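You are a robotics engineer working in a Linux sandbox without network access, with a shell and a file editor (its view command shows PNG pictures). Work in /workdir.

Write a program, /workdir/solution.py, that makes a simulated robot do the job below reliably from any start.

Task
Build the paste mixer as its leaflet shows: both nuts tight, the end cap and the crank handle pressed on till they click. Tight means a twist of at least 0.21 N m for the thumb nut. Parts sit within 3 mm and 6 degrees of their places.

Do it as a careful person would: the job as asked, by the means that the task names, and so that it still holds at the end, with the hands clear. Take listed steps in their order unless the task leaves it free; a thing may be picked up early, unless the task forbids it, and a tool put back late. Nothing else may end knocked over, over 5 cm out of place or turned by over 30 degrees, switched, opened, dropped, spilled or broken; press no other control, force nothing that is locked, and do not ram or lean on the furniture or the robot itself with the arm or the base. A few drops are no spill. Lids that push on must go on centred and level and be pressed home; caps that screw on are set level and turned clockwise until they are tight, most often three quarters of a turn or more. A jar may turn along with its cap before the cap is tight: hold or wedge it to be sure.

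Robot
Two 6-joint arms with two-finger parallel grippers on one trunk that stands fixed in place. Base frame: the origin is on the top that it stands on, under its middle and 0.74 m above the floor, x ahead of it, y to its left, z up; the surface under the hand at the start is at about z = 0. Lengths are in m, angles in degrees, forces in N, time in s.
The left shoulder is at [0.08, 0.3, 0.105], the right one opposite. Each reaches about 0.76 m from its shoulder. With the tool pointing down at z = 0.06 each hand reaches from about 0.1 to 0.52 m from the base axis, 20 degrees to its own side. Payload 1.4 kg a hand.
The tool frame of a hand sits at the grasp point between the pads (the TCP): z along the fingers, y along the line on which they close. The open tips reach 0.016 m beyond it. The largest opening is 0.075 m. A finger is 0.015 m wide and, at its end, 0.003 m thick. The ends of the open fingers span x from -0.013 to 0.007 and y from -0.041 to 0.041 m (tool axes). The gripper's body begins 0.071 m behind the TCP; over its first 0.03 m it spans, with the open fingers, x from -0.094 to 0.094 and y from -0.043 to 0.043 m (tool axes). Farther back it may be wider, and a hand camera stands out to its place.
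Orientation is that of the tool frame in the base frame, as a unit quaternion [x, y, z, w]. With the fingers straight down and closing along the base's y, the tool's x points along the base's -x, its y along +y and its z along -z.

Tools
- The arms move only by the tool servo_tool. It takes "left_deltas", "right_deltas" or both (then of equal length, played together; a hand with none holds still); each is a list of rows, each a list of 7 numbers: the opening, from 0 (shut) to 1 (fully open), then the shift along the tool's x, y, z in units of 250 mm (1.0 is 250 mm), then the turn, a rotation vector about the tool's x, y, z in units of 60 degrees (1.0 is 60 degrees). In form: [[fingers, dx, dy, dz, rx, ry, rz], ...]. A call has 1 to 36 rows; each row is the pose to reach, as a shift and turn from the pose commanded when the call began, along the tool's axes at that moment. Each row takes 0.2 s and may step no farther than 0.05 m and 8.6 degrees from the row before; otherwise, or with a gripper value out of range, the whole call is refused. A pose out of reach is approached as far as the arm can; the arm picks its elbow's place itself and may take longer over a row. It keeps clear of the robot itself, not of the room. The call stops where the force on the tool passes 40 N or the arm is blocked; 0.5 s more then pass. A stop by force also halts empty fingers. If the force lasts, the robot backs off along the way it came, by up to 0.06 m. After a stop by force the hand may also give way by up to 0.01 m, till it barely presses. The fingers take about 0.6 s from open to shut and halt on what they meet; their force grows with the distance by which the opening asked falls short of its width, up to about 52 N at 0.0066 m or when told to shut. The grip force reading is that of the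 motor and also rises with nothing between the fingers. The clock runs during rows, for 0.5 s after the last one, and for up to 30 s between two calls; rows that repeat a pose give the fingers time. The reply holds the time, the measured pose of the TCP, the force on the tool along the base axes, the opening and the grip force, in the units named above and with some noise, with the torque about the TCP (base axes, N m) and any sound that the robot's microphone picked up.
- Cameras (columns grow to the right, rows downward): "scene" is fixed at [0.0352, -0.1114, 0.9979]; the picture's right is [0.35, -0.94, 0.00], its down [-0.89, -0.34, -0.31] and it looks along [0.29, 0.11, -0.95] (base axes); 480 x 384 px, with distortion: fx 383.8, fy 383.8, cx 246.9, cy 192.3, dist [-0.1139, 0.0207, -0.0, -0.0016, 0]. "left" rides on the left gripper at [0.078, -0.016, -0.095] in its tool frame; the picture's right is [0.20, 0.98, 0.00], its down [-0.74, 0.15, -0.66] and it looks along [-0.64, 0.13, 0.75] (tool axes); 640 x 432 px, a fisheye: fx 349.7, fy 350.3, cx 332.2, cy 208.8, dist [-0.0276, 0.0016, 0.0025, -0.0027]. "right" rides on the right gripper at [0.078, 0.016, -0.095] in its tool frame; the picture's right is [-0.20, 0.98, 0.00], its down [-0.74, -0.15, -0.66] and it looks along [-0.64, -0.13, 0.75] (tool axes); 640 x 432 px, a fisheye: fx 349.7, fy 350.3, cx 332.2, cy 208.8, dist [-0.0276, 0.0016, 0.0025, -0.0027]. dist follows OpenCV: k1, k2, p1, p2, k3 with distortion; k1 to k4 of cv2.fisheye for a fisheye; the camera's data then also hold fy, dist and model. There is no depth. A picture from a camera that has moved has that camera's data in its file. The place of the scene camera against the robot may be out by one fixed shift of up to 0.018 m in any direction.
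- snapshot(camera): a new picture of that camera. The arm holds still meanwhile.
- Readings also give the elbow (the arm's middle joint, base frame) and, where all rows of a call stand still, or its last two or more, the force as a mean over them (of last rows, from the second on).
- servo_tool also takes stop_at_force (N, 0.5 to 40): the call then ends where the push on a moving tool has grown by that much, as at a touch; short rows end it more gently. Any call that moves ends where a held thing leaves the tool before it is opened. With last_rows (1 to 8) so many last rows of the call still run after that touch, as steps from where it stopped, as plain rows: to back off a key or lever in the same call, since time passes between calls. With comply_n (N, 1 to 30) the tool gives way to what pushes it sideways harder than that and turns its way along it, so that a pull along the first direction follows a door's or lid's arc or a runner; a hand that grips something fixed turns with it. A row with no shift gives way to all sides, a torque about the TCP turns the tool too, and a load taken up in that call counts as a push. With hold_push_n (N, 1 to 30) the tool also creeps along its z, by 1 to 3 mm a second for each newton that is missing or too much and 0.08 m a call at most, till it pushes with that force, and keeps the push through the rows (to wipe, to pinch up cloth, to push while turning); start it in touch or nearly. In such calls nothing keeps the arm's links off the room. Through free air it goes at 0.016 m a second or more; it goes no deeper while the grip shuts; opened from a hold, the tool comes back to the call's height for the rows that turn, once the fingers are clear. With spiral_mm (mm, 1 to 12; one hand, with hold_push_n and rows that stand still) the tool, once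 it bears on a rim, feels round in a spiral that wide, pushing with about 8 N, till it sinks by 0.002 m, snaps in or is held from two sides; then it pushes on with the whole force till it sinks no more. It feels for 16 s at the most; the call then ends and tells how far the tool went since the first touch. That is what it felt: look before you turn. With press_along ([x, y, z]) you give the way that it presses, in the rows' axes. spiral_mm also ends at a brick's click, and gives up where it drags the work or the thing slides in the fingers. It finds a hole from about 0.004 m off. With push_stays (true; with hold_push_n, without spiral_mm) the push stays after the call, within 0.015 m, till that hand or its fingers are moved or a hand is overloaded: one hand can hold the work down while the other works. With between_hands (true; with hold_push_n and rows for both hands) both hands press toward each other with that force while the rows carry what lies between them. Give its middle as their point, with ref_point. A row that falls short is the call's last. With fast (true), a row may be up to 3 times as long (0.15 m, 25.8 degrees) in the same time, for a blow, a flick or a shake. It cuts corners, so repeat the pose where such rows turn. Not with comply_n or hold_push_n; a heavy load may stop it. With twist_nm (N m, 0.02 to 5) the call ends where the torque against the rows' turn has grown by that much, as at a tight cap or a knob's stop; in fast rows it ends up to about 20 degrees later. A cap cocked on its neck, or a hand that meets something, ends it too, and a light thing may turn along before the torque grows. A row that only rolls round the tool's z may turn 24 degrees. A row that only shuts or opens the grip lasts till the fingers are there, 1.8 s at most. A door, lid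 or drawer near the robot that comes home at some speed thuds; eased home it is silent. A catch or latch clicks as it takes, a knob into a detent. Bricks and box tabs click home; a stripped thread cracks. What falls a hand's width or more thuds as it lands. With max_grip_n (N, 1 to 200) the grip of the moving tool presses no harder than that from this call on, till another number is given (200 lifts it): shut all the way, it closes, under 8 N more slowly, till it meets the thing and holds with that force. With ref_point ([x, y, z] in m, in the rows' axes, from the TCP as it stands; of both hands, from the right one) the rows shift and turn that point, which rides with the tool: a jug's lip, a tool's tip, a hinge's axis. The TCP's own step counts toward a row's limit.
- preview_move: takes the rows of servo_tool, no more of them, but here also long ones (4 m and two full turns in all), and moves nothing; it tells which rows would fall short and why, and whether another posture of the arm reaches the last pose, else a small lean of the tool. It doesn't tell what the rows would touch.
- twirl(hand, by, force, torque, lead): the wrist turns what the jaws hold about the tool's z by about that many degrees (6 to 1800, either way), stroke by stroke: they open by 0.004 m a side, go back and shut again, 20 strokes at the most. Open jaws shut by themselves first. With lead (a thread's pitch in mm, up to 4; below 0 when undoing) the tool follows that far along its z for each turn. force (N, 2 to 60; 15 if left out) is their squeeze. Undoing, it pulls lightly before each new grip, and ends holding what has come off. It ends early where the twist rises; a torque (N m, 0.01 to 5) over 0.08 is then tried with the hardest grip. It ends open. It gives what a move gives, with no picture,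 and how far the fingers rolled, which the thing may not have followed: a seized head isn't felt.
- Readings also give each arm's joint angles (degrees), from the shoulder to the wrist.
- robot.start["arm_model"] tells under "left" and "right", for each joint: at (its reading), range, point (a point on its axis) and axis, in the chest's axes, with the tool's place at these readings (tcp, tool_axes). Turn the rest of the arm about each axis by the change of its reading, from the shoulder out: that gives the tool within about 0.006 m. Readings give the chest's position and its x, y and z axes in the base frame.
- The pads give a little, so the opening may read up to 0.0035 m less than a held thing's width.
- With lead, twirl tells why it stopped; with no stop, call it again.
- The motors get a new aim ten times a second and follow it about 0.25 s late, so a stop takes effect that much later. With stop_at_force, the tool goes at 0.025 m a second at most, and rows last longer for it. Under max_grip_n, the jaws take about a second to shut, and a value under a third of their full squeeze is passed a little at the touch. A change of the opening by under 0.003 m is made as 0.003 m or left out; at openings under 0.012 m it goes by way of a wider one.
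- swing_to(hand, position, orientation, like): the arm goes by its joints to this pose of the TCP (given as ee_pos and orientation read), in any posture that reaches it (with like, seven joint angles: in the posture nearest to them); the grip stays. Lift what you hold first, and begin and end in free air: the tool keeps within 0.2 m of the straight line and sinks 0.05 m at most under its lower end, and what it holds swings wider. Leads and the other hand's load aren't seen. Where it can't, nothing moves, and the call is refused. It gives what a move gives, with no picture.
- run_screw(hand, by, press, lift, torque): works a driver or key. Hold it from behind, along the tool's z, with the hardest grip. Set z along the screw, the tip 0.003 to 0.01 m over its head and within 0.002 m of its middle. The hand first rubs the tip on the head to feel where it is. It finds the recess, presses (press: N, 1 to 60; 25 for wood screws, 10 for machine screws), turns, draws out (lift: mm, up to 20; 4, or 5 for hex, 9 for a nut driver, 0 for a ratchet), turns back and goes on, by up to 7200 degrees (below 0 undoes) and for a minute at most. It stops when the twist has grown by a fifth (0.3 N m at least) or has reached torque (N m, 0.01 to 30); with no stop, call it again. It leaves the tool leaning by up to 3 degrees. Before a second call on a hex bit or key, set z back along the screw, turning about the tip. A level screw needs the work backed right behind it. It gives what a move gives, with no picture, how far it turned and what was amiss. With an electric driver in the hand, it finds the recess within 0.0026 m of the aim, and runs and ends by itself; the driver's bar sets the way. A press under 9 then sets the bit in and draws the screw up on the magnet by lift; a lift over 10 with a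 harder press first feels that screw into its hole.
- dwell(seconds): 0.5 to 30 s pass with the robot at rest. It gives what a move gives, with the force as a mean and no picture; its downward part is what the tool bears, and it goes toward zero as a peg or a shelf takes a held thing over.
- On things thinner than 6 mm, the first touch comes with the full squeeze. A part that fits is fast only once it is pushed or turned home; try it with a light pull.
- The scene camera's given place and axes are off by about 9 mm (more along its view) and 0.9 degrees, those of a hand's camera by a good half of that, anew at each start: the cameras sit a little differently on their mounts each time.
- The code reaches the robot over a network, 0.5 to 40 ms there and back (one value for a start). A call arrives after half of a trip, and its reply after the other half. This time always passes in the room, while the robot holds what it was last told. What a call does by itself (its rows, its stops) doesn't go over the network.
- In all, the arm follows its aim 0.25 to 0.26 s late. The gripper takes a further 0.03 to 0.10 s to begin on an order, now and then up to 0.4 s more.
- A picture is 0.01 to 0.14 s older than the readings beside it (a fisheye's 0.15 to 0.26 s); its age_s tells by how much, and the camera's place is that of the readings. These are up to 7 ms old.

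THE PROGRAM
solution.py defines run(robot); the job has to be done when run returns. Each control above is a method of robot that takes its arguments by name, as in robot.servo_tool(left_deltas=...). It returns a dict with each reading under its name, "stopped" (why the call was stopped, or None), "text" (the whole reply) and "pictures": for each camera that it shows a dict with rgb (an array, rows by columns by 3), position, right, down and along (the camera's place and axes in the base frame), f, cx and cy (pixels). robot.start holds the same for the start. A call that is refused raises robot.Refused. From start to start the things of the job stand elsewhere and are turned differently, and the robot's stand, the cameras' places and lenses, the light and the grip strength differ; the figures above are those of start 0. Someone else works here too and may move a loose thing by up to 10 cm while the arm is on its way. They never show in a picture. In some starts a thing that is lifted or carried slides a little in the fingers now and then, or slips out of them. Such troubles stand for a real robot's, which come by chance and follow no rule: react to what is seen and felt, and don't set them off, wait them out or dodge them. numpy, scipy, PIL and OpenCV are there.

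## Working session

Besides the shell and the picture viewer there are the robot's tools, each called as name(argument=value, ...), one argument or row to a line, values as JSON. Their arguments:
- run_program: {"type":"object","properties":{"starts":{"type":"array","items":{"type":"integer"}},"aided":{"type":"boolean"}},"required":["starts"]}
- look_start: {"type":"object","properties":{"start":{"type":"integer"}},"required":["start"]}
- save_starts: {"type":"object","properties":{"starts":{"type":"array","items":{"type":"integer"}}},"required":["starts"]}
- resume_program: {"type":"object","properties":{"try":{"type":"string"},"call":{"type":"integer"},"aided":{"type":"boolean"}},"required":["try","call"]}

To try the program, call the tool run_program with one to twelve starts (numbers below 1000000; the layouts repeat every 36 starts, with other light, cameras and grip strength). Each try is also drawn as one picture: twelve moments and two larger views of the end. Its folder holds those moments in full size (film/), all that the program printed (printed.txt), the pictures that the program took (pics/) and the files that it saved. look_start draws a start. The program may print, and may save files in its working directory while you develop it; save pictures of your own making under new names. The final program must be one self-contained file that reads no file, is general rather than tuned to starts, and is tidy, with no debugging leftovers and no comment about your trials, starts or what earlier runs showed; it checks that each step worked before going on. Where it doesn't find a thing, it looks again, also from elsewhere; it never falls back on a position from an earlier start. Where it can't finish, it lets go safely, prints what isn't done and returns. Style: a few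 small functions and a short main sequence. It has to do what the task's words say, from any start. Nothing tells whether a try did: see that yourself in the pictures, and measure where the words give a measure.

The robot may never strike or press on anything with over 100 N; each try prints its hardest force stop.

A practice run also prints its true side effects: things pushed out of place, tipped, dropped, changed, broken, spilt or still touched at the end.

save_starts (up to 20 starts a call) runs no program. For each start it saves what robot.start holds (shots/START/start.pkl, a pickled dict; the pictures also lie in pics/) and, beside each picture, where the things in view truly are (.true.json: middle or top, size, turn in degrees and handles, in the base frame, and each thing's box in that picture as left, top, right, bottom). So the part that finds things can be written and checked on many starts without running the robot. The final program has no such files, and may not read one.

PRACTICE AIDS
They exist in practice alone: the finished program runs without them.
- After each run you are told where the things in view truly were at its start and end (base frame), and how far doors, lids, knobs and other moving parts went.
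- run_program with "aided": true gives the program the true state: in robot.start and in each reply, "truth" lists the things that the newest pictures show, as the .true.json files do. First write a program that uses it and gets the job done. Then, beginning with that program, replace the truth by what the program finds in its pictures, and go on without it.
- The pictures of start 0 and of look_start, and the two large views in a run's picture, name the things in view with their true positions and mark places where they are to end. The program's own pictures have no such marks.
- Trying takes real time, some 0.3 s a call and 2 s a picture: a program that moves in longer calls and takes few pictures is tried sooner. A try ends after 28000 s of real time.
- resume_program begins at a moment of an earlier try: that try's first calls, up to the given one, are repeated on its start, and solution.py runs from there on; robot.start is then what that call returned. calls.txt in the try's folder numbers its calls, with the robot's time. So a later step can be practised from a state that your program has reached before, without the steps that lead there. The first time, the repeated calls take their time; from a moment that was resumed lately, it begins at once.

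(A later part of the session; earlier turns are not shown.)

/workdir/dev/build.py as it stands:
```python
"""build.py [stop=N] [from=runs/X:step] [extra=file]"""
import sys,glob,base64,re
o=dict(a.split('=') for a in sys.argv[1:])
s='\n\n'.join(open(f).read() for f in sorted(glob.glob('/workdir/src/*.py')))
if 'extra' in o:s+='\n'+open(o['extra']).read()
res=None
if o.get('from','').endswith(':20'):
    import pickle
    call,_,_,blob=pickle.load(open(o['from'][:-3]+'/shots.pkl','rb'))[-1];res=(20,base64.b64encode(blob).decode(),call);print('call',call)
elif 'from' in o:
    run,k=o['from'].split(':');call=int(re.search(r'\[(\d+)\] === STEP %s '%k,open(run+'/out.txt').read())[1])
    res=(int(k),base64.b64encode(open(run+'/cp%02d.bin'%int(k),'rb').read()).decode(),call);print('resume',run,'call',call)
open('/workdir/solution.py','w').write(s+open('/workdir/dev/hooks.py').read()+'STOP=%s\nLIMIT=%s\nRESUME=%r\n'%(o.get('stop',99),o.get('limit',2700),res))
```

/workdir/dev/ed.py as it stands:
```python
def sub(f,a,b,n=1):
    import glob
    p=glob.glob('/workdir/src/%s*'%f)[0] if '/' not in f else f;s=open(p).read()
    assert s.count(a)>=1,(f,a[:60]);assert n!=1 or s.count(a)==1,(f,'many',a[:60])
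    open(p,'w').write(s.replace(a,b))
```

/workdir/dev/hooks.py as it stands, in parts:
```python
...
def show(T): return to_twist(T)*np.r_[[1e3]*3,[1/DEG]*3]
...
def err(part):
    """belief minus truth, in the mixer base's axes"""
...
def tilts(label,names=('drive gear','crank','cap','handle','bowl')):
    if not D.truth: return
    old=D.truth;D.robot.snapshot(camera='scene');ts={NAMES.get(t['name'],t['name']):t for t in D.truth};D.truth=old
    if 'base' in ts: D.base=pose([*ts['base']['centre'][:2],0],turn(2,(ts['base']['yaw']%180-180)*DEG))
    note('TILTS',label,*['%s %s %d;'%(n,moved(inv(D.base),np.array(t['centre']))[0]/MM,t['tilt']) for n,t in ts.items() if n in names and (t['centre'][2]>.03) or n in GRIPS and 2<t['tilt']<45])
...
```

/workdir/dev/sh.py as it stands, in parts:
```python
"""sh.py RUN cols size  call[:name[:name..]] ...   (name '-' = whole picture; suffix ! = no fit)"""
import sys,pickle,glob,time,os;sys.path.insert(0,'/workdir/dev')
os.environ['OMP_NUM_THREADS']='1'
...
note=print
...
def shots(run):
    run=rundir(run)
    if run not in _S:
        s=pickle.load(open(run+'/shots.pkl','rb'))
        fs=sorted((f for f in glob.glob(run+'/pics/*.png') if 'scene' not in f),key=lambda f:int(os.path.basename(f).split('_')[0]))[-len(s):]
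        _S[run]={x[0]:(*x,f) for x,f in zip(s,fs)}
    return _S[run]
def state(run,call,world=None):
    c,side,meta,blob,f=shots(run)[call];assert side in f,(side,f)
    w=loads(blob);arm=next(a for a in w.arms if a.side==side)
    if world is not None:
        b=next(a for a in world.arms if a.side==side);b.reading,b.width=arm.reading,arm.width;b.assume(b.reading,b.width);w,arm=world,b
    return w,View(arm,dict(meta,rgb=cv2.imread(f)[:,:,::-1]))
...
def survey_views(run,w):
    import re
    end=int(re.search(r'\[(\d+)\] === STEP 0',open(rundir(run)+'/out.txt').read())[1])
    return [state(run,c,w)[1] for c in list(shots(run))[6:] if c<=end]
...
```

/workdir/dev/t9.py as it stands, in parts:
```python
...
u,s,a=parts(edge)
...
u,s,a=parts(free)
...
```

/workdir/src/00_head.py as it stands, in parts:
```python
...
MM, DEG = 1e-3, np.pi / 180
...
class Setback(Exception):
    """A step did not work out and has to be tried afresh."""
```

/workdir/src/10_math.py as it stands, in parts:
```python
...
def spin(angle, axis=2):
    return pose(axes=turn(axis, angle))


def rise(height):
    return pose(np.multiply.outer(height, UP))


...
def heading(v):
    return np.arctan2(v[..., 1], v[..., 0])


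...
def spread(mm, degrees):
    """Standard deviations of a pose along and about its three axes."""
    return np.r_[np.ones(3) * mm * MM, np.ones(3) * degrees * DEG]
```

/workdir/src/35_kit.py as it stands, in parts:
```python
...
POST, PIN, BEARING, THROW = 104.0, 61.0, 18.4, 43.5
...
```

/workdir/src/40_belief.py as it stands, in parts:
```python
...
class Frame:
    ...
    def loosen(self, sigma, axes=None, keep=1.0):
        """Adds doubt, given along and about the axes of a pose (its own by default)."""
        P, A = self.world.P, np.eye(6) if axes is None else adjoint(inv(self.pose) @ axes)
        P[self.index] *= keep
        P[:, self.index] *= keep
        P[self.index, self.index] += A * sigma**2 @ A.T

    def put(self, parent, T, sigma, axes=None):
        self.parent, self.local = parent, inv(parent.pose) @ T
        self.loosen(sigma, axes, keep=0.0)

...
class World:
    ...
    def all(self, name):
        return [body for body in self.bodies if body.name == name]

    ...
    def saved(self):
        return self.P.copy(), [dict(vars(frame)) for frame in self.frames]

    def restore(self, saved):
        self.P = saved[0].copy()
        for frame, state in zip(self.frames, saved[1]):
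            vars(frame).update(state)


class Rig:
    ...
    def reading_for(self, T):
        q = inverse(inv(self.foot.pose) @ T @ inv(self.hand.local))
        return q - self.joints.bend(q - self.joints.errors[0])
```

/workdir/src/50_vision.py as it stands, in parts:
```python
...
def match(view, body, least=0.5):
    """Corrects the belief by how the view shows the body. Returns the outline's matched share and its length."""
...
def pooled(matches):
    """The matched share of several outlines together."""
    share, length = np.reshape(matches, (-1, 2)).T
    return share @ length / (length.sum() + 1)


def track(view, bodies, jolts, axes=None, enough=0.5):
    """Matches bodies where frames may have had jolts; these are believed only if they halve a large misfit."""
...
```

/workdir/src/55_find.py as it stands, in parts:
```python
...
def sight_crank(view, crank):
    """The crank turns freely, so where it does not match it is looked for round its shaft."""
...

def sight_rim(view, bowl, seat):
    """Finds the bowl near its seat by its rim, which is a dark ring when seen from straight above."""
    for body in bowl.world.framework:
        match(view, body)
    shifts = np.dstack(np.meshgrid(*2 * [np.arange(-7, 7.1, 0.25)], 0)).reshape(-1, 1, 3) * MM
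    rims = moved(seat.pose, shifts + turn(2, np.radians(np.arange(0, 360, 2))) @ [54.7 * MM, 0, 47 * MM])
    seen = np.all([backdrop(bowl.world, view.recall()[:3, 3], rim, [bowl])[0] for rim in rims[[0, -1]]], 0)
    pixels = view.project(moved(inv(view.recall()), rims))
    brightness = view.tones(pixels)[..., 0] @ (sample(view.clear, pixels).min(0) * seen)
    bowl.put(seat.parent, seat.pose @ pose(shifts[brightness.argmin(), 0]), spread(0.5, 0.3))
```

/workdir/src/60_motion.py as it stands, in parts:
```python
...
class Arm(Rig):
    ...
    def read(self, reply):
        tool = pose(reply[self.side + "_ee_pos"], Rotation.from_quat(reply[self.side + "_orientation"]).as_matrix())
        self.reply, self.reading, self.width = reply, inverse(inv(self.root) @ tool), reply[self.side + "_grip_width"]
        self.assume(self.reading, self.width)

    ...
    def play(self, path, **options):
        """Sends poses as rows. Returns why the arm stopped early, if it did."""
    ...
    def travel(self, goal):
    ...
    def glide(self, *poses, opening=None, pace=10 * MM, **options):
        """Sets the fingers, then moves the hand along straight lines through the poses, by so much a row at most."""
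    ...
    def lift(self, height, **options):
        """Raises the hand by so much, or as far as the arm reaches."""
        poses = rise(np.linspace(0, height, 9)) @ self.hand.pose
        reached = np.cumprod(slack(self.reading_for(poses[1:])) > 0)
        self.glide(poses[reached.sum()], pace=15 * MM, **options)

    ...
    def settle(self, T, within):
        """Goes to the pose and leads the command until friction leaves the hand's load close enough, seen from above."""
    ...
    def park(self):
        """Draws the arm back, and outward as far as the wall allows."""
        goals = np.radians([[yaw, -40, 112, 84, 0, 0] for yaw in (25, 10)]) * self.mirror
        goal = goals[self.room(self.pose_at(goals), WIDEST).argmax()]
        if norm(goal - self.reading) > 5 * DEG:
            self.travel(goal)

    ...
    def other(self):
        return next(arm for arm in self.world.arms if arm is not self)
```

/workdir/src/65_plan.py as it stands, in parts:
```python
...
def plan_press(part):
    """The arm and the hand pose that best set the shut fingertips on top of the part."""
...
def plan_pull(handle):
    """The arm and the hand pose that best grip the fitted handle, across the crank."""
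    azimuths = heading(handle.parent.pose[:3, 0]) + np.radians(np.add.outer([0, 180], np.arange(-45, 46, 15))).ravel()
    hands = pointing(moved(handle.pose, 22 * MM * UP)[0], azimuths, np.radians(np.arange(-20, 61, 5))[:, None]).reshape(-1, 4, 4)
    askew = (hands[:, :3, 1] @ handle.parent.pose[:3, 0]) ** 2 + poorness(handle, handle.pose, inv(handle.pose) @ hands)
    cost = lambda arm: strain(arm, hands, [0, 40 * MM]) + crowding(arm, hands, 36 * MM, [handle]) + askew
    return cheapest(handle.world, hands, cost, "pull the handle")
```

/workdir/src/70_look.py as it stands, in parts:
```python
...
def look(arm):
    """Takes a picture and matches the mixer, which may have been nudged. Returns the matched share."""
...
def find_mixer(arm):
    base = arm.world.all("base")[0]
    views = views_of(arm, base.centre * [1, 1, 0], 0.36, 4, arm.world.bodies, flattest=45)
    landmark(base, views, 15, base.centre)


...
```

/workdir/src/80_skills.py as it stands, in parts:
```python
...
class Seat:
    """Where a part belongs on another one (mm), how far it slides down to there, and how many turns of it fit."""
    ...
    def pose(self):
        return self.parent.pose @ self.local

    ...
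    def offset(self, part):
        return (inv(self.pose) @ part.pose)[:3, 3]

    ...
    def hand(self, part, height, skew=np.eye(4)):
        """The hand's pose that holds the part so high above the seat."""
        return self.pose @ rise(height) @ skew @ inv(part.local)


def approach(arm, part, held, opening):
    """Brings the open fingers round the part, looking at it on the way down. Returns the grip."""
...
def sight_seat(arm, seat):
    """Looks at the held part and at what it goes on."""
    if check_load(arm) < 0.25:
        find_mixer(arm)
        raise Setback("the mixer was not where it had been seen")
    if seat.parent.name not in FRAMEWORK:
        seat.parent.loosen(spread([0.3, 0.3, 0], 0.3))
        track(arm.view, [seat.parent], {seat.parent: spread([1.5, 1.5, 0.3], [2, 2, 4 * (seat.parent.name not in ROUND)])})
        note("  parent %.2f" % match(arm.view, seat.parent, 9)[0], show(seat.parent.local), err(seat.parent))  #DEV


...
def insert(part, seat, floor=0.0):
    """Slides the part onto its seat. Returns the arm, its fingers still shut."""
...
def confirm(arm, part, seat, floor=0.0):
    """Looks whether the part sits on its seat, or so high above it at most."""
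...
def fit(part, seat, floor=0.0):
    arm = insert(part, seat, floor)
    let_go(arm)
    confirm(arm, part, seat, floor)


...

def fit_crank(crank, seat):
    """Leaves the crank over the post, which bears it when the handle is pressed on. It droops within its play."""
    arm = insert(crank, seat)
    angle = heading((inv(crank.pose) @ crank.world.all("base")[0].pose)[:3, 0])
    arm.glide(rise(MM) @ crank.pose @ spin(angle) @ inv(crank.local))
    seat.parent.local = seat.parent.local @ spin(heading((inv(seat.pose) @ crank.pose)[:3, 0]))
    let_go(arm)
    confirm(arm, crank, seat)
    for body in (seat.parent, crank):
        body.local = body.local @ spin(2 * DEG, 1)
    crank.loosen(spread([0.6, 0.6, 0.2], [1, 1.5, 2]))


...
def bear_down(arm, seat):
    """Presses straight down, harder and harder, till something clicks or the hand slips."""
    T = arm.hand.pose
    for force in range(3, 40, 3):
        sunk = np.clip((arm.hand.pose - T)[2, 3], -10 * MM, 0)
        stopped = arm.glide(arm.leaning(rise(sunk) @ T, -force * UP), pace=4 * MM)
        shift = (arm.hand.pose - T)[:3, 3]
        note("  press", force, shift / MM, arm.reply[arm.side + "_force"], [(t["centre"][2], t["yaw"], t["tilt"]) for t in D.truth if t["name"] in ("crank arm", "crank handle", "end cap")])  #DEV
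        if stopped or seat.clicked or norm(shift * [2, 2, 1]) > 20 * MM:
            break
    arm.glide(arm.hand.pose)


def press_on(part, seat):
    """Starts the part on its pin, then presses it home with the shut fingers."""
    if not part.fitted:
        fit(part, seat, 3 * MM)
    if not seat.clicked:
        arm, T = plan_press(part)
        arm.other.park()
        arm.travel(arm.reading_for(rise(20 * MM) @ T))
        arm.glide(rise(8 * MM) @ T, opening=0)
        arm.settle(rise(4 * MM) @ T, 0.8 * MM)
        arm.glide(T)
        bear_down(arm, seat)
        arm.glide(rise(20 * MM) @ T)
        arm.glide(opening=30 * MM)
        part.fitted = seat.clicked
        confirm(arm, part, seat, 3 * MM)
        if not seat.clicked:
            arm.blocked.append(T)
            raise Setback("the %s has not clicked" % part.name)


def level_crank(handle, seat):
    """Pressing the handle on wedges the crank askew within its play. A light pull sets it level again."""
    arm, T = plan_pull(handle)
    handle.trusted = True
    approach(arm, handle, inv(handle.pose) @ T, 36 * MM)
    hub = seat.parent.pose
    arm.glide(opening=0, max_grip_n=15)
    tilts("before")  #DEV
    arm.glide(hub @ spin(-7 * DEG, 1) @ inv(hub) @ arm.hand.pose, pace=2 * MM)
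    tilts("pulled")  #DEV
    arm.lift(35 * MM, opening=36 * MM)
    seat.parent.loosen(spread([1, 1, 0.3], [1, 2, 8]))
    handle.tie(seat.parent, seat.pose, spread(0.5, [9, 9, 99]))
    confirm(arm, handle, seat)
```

```bash
cd /workdir && cp bak/src_051/55_find.py src/ && python3 - <<'E'
import sys; sys.path.insert(0,'/workdir/dev')
from ed import sub
sub('55','''def sight_rim(view, bowl, seat):''','''def sight_crank(view, handle, seat):
    """The crank turns freely, so it is looked for round its shaft, with the handle on its pin."""
    world, crank, drive = handle.world, seat.parent, seat.parent.parent
    before, hub = world.saved(), pose(drive.local[:3, 3])
    best = 0.5, before
    for angle in np.radians(np.arange(-90, 91, 6)):
        world.restore(before)
        drive.local = hub @ spin(angle) @ inv(hub) @ drive.local
        drive.loosen(spread(0, [0.5, 0.5, 3]))
        crank.loosen(spread(0.3, [1.5, 2, 0]))
        handle.put(crank, seat.pose @ rise(max(seat.offset(handle)[2], 0)), spread([0.7, 0.7, 1.5], [1, 1, 0]))
        share = pooled([match(view, body, 0.4) for body in (crank, handle)])
        best = max(best, (share, world.saved()), key=lambda outcome: outcome[0])
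    world.restore(best[1])
    note("  crank %.2f" % best[0], show(inv(world.all("base")[0].pose) @ crank.pose), err(crank))  #DEV


def sight_rim(view, bowl, seat):''')
sub('80','''        find_mixer(arm)
    share = track(arm.view, [part], {part: jolt})''','''        find_mixer(arm)
    if part.name == "handle":
        sight_crank(arm.view, part, seat)
    share = track(arm.view, [part], {part: jolt})''')
sub('80','''def fit_crank(crank, seat):
    """Leaves the crank over the post, which bears it when the handle is pressed on. It droops within its play."""
    arm = insert(crank, seat)
    angle = heading((inv(crank.pose) @ crank.world.all("base")[0].pose)[:3, 0])
    arm.glide(rise(MM) @ crank.pose @ spin(angle) @ inv(crank.local))
''','''def over_post(crank):
    """The crank's pose once it is turned over the post, which bears it when the handle is pressed on."""
    return crank.pose @ spin(heading((inv(crank.pose) @ crank.world.all("base")[0].pose)[:3, 0]))


def fit_crank(crank, seat):
    """Leaves the crank over the post. It droops within its play."""
    arm = insert(crank, seat)
    arm.glide(rise(MM) @ over_post(crank) @ inv(crank.local))
''')
sub('80','norm(shift * [2, 2, 1]) > 20 * MM','norm(shift) > 12 * MM')
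s=open('/workdir/src/80_skills.py').read()
s=s[:s.index('def press_on(')]+'''def press(part, seat):
    """Sets the shut fingertips on top of the part and presses it home."""
    arm, T = plan_press(part)
    spot = (T - part.pose)[:3, 3]
    arm.other.park()
    arm.opening = 30 * MM
    arm.travel(arm.reading_for(rise(20 * MM) @ T))
    look(arm)
    part.loosen(spread(0.7, 0))
    match(arm.view, part)
    note("  aim", (part.pose[:3, 3] + spot - T[:3, 3]) / MM, "%.2f" % match(arm.view, part, 9)[0])  #DEV
    T = pose(part.pose[:3, 3] + spot, T[:3, :3])
    arm.glide(rise(8 * MM) @ T, opening=0)
    arm.settle(rise(4 * MM) @ T, 0.8 * MM)
    arm.glide(T)
    bear_down(arm, seat)
    arm.glide(rise((T - arm.hand.pose)[2, 3] + 3 * MM) @ arm.hand.pose, rise(20 * MM) @ T)
    arm.glide(opening=30 * MM)
    if not seat.clicked:
        arm.blocked.append(T)
    part.fitted = seat.clicked
    confirm(arm, part, seat, 3 * MM)


def press_on(part, seat):
    """Starts the part on its pin, then presses it till it clicks."""
    if not part.fitted:
        fit(part, seat, 3 * MM)
    if not seat.clicked:
        if part.name == "handle" and norm(over_post(seat.parent) @ seat.local[:, 3] - seat.pose[:, 3]) > 6 * MM:
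            set_crank(part, seat)
        press(part, seat)
    if not seat.clicked:
        raise Setback("the %s has not clicked" % part.name)


def set_crank(handle, seat):
    """Pressing the handle wedges the crank askew within its play. A light pull sets it level and over the post again."""
    arm, T = plan_pull(handle)
    crank, handle.trusted = seat.parent, True
    approach(arm, handle, inv(handle.pose) @ T, 36 * MM)
    arm.glide(opening=0, max_grip_n=15)
    tilts("before")  #DEV
    arm.glide(over_post(crank) @ spin(-7 * DEG, 1) @ inv(crank.pose) @ arm.hand.pose, pace=2 * MM)
    tilts("pulled")  #DEV
    arm.lift(35 * MM, opening=36 * MM)
    confirm(arm, handle, seat)
'''
open('/workdir/src/80_skills.py','w').write(s)
sub('90','level_crank','set_crank')
E
cat > /tmp/t.py <<'E'
import sys; sys.path.insert(0,'/workdir/dev')
import sh
from sh import *
import re
last=[]
sh.note=lambda *a:last.append(a[0])
for d in sorted(glob.glob('/workdir/runs/05[01]_*')):
    txt=open(d+'/out.txt').read()
    row=[]
    for c,s0 in re.findall(r'\[(\d+)\] FITTED handle (\S+)',txt)+[('1154','0')]*('361' in d):
        c=int(c)
        if c not in shots(d): continue
        w,v=state(d,c); crank=w.all('crank')[0]; drive=crank.parent; base=w.all('base')[0];h=w.all('handle')[0]
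        if h.parent is not crank: continue
        mixer=w.framework
        track(v,mixer,{mixer[0]: spread([2, 2, 0], [0, 0, 1]), v.arm.hand: spread([2, 2, 1], 0.6)})
        seat=Seat(crank,THROW,10,20)
        ang=lambda:show(inv(base.pose)@crank.pose)[3:].round()
        a0=ang(); sight_crank(v,h,seat)
        row.append('%d:%s %s>%s %s h%.2f %s'%(c,s0,a0,ang(),last[-1][-4:],match(v,h,9)[0],(seat.offset(h)/MM).round(1)))
    print(d[-8:],re.sub(' +',' ',' | '.join(row)))
E
python3 /tmp/t.py
```

```text
start324 1058:0.78 [-0. 4. -0.]>[0. 4. 3.] 0.76 h0.87 [ 0.1 -0.1 3.2] | 1074:0.71 [-0. 4. -0.]>[1. 4. 1.] 0.87 h0.82 [-0. -0.3 1.8] | 1095:0.94 [-0. 4. 0.]>[-0. 3. 1.] 0.89 h0.94 [ 0.3 -0.3 -0.6]
start331 1093:0.52 [ 0. 4. -1.]>[-0. 4. 1.] 0.64 h0.56 [ 0.1 -0. 2.9] | 1110:0.75 [ 0. 4. -1.]>[ 1. 5. -1.] 0.88 h0.87 [ 0.2 -0.5 2.2] | 1130:0.83 [ 0. 3. -1.]>[-0. 2. -1.] 0.81 h0.93 [ 0.4 -0.2 -0.3]
start336 1143:0.83 [0. 3. 1.]>[-2. 3. 2.] 0.87 h0.87 [0.3 0.6 3. ] | 1171:0.86 [0. 3. 1.]>[-1. 6. 1.] 0.85 h0.88 [0.5 0.2 1.4] | 1189:0.79 [0. 5. 1.]>[-0. 4. 4.] 0.88 h0.96 [ 0.3 -0.2 -0.1]
start339 1126:0.57 [0. 2. 2.]>[0. 3. 1.] 0.78 h0.83 [0.3 0.1 0.6] | 1147:0.72 [0. 2. 2.]>[-0. 5. 1.] 0.78 h0.75 [ 0. -0.1 0.3] | 1167:0.93 [0. 3. 1.]>[1. 4. 0.] 0.89 h0.88 [-0.1 -0.1 0.2]
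start348 1175:0.64 [-1. 3. -4.]>[-2. 3. -3.] 0.71 h0.70 [0.1 0.1 2.8] | 1191:0.99 [-1. 3. -4.]>[ 1. 5. -4.] 0.89 h1.00 [ 0.1 -0.9 0. ] | 1211:0.76 [-1. 4. -4.]>[-0. 4. -4.] 0.81 h0.85 [ 0.2 -0.2 0.3]
start350 1143:0.67 [-1. 5. -7.]>[-0. 5. -7.] 0.80 h0.73 [0.1 0.1 3.1] | 1158:0.69 [-1. 5. -7.]>[ 2. 5. -8.] 0.82 h0.95 [-0. -0.7 0.9] | 1182:0.88 [-0. 4. -7.]>[-0. 3. -8.] 0.81 h0.79 [ 0.2 -0.3 -0.2]
start352 1345:0.58 [-1. 4. 0.]>[0. 3. 1.] 0.72 h0.65 [ 0.2 -0.1 3.1] | 1365:0.74 [-1. 4. 0.]>[ 0. 3. -1.] 0.73 h0.77 [ 0.2 -0.6 0.2] | 1383:0.96 [-0. 3. -0.]>[-1. 2. -3.] 0.90 h0.96 [ 0.2 -0.3 -0.1]
start354 1075:0.82 [0. 4. 0.]>[-0. 5. 3.] 0.85 h0.84 [ 0.2 -0.2 3.2] | 1096:0.87 [0. 4. 0.]>[-1. 7. 5.] 0.78 h0.72 [0.6 0.1 2.4] | 1116:0.93 [-1. 4. 1.]>[-2. 3. 5.] 0.88 h1.00 [ 0.4 -0.2 -0.7]
start355 1109:0.87 [-1. 2. 0.]>[-1. 4. 3.] 0.75 h0.82 [ 0.4 -0.1 0.5] | 1133:0.75 [-1. 2. 0.]>[-2. 3. 1.] 0.92 h0.81 [ 0.2 -0.1 0.5] | 1152:0.90 [-0. 3. 1.]>[-0. 3. 1.] 0.90 h0.96 [ 0.4 -0.3 -0.4]
start356 1094:0.80 [ 0. 4. -0.]>[ 1. 3. -0.] 0.93 h0.83 [-0. 0.2 3. ] | 1110:0.81 [ 0. 4. -0.]>[ 2. 4. -2.] 0.89 h0.96 [ 0.2 -0.9 0.7] | 1129:0.79 [ 0. 3. -1.]>[-0. 3. -1.] 0.80 h0.82 [ 0.2 -0.3 0. ]
start357 
start359 
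start160 1046:0.67 [1. 4. 1.]>[2. 6. 5.] 0.76 h0.83 [ 0.2 -0.5 2.3] | 1064:0.99 [1. 4. 1.]>[2. 6. 2.] 0.74 h0.94 [ 0.9 -0.7 1.4] | 1083:0.70 [0. 6. 2.]>[-1. 6. 2.] 0.73 h0.76 [ 0. -0.2 0.5]
start357 1111:0.85 [0. 4. 0.]>[0. 5. 3.] 0.82 h0.87 [ 0.2 -0.5 2.8] | 1126:0.84 [0. 4. 0.]>[-0. 6. 3.] 0.87 h0.83 [-0.3 -0.3 1.2] | 1147:0.93 [-0. 4. 1.]>[-1. 4. 2.] 0.86 h0.94 [ 0.4 -0.1 -0.6]
start359 1087:0.95 [-1. 2. -2.]>[-1. 3. 4.] 0.88 h0.97 [ 0.8 -0.1 0.9] | 1105:0.89 [-1. 2. -2.]>[-2. 3. 5.] 0.93 h1.00 [ 0.4 -0.3 0.4] | 1124:0.99 [-1. 3. 2.]>[-2. 3. 5.] 0.92 h1.00 [ 0.3 -0.3 -0.3]
start361 1139:0.73 [-0. 2. -1.]>[-1. 5. 0.] 0.91 h0.98 [ 0.2 -0.2 1.1] | 1163:0.06 [-0. 2. -1.]>[ 1. 5. -21.] 0.92 h0.96 [ 0.5 -0.4 -0.6] | 1154:0 [-0. 2. -1.]>[ 2. 4. -21.] 0.72 h0.70 [ 0. -0.8 -0.1]
start364 1109:0.74 [-0. 4. -0.]>[-0. 5. -0.] 0.70 h0.69 [ 0.1 -0.1 3. ] | 1125:0.91 [-0. 4. -0.]>[ 1. 5. -1.] 0.82 h0.94 [-0. -0.7 0.8] | 1146:0.86 [-0. 5. -1.]>[-1. 4. -0.] 0.88 h0.96 [ 0.2 -0.2 -0.1]
start366 1071:0.73 [ 0. 4. -0.]>[-0. 4. 2.] 0.84 h0.92 [ 0.1 -0.4 2.6] | 1087:0.80 [ 0. 4. -0.]>[1. 5. 1.] 0.90 h0.99 [-0.4 -0.2 0.8] | 1108:0.94 [-0. 4. 0.]>[-1. 3. 0.] 0.91 h1.00 [ 0.5 -0.1 -0.5]
start369 1018:0.57 [-0. 4. 1.]>[-1. 4. 3.] 0.93 h0.93 [ 0.2 -0.4 0.7] | 1038:0.76 [-0. 4. 1.]>[-0. 4. 2.] 0.89 h0.92 [ 0.1 -0.2 0.5] | 1058:0.91 [-0. 4. 2.]>[0. 3. 2.] 0.88 h0.93 [ 0.4 -0.2 -0.7]
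start373 1161:0.94 [-0. 4. 1.]>[-0. 4. 2.] 0.85 h0.94 [ 0.3 -0.2 2. ] | 1180:0.71 [-0. 4. 1.]>[-1. 7. 2.] 0.77 h0.75 [-0.2 -0.1 1.9] | 1201:0.99 [-0. 3. 1.]>[ 0. 5. -0.] 0.96 h0.97 [ 0. -0.2 -0.3]
start377 1110:0.69 [0. 4. 1.]>[0. 5. 4.] 0.78 h0.81 [ 0.3 -0.4 3. ] | 1129:0.62 [0. 4. 1.]>[-0. 5. 4.] 0.86 h0.84 [-0.5 0.2 1. ] | 1149:0.92 [-1. 5. 3.]>[-1. 4. 3.] 0.84 h0.93 [ 0.4 -0.3 -0.5]
start380 1117:0.84 [-0. 4. 1.]>[-1. 3. 3.] 0.83 h0.82 [0.1 0.2 2.8] | 1132:0.73 [-0. 4. 1.]>[-1. 4. 2.] 0.85 h0.75 [-0.4 -0.1 1.6] | 1150:0.90 [-1. 3. 1.]>[-0. 5. 3.] 0.91 h0.92 [-0.1 -0.2 0.4]
start382 1068:0.63 [0. 2. 1.]>[-0. 4. 4.] 0.72 h0.61 [0.2 0. 1.6] | 1089:0.65 [0. 2. 1.]>[-1. 6. 4.] 0.82 h0.79 [0.3 0. 1.7] | 1109:0.91 [-0. 3. 2.]>[-1. 4. 4.] 0.90 h1.00 [ 0.4 -0.2 -0.4]
start394 1124:0.67 [0. 4. 0.]>[-0. 4. 1.] 0.78 h0.68 [ 0.3 -0.1 1.9] | 1141:0.79 [0. 4. 0.]>[-0. 5. -0.] 0.90 h0.89 [ 0.2 -0.4 0.7] | 1162:0.79 [0. 4. 0.]>[-0. 4. 0.] 0.82 h0.91 [ 0.3 -0.2 -0. ]
```

```bash
cd /workdir && python3 dev/final.py && cp solution.py bak/final_052.py && python3 dev/build.py limit=5000
```

```text
undefined set()
unused {None, '_'}
attrs never read set()
2098 lines; longest 129
[]
```

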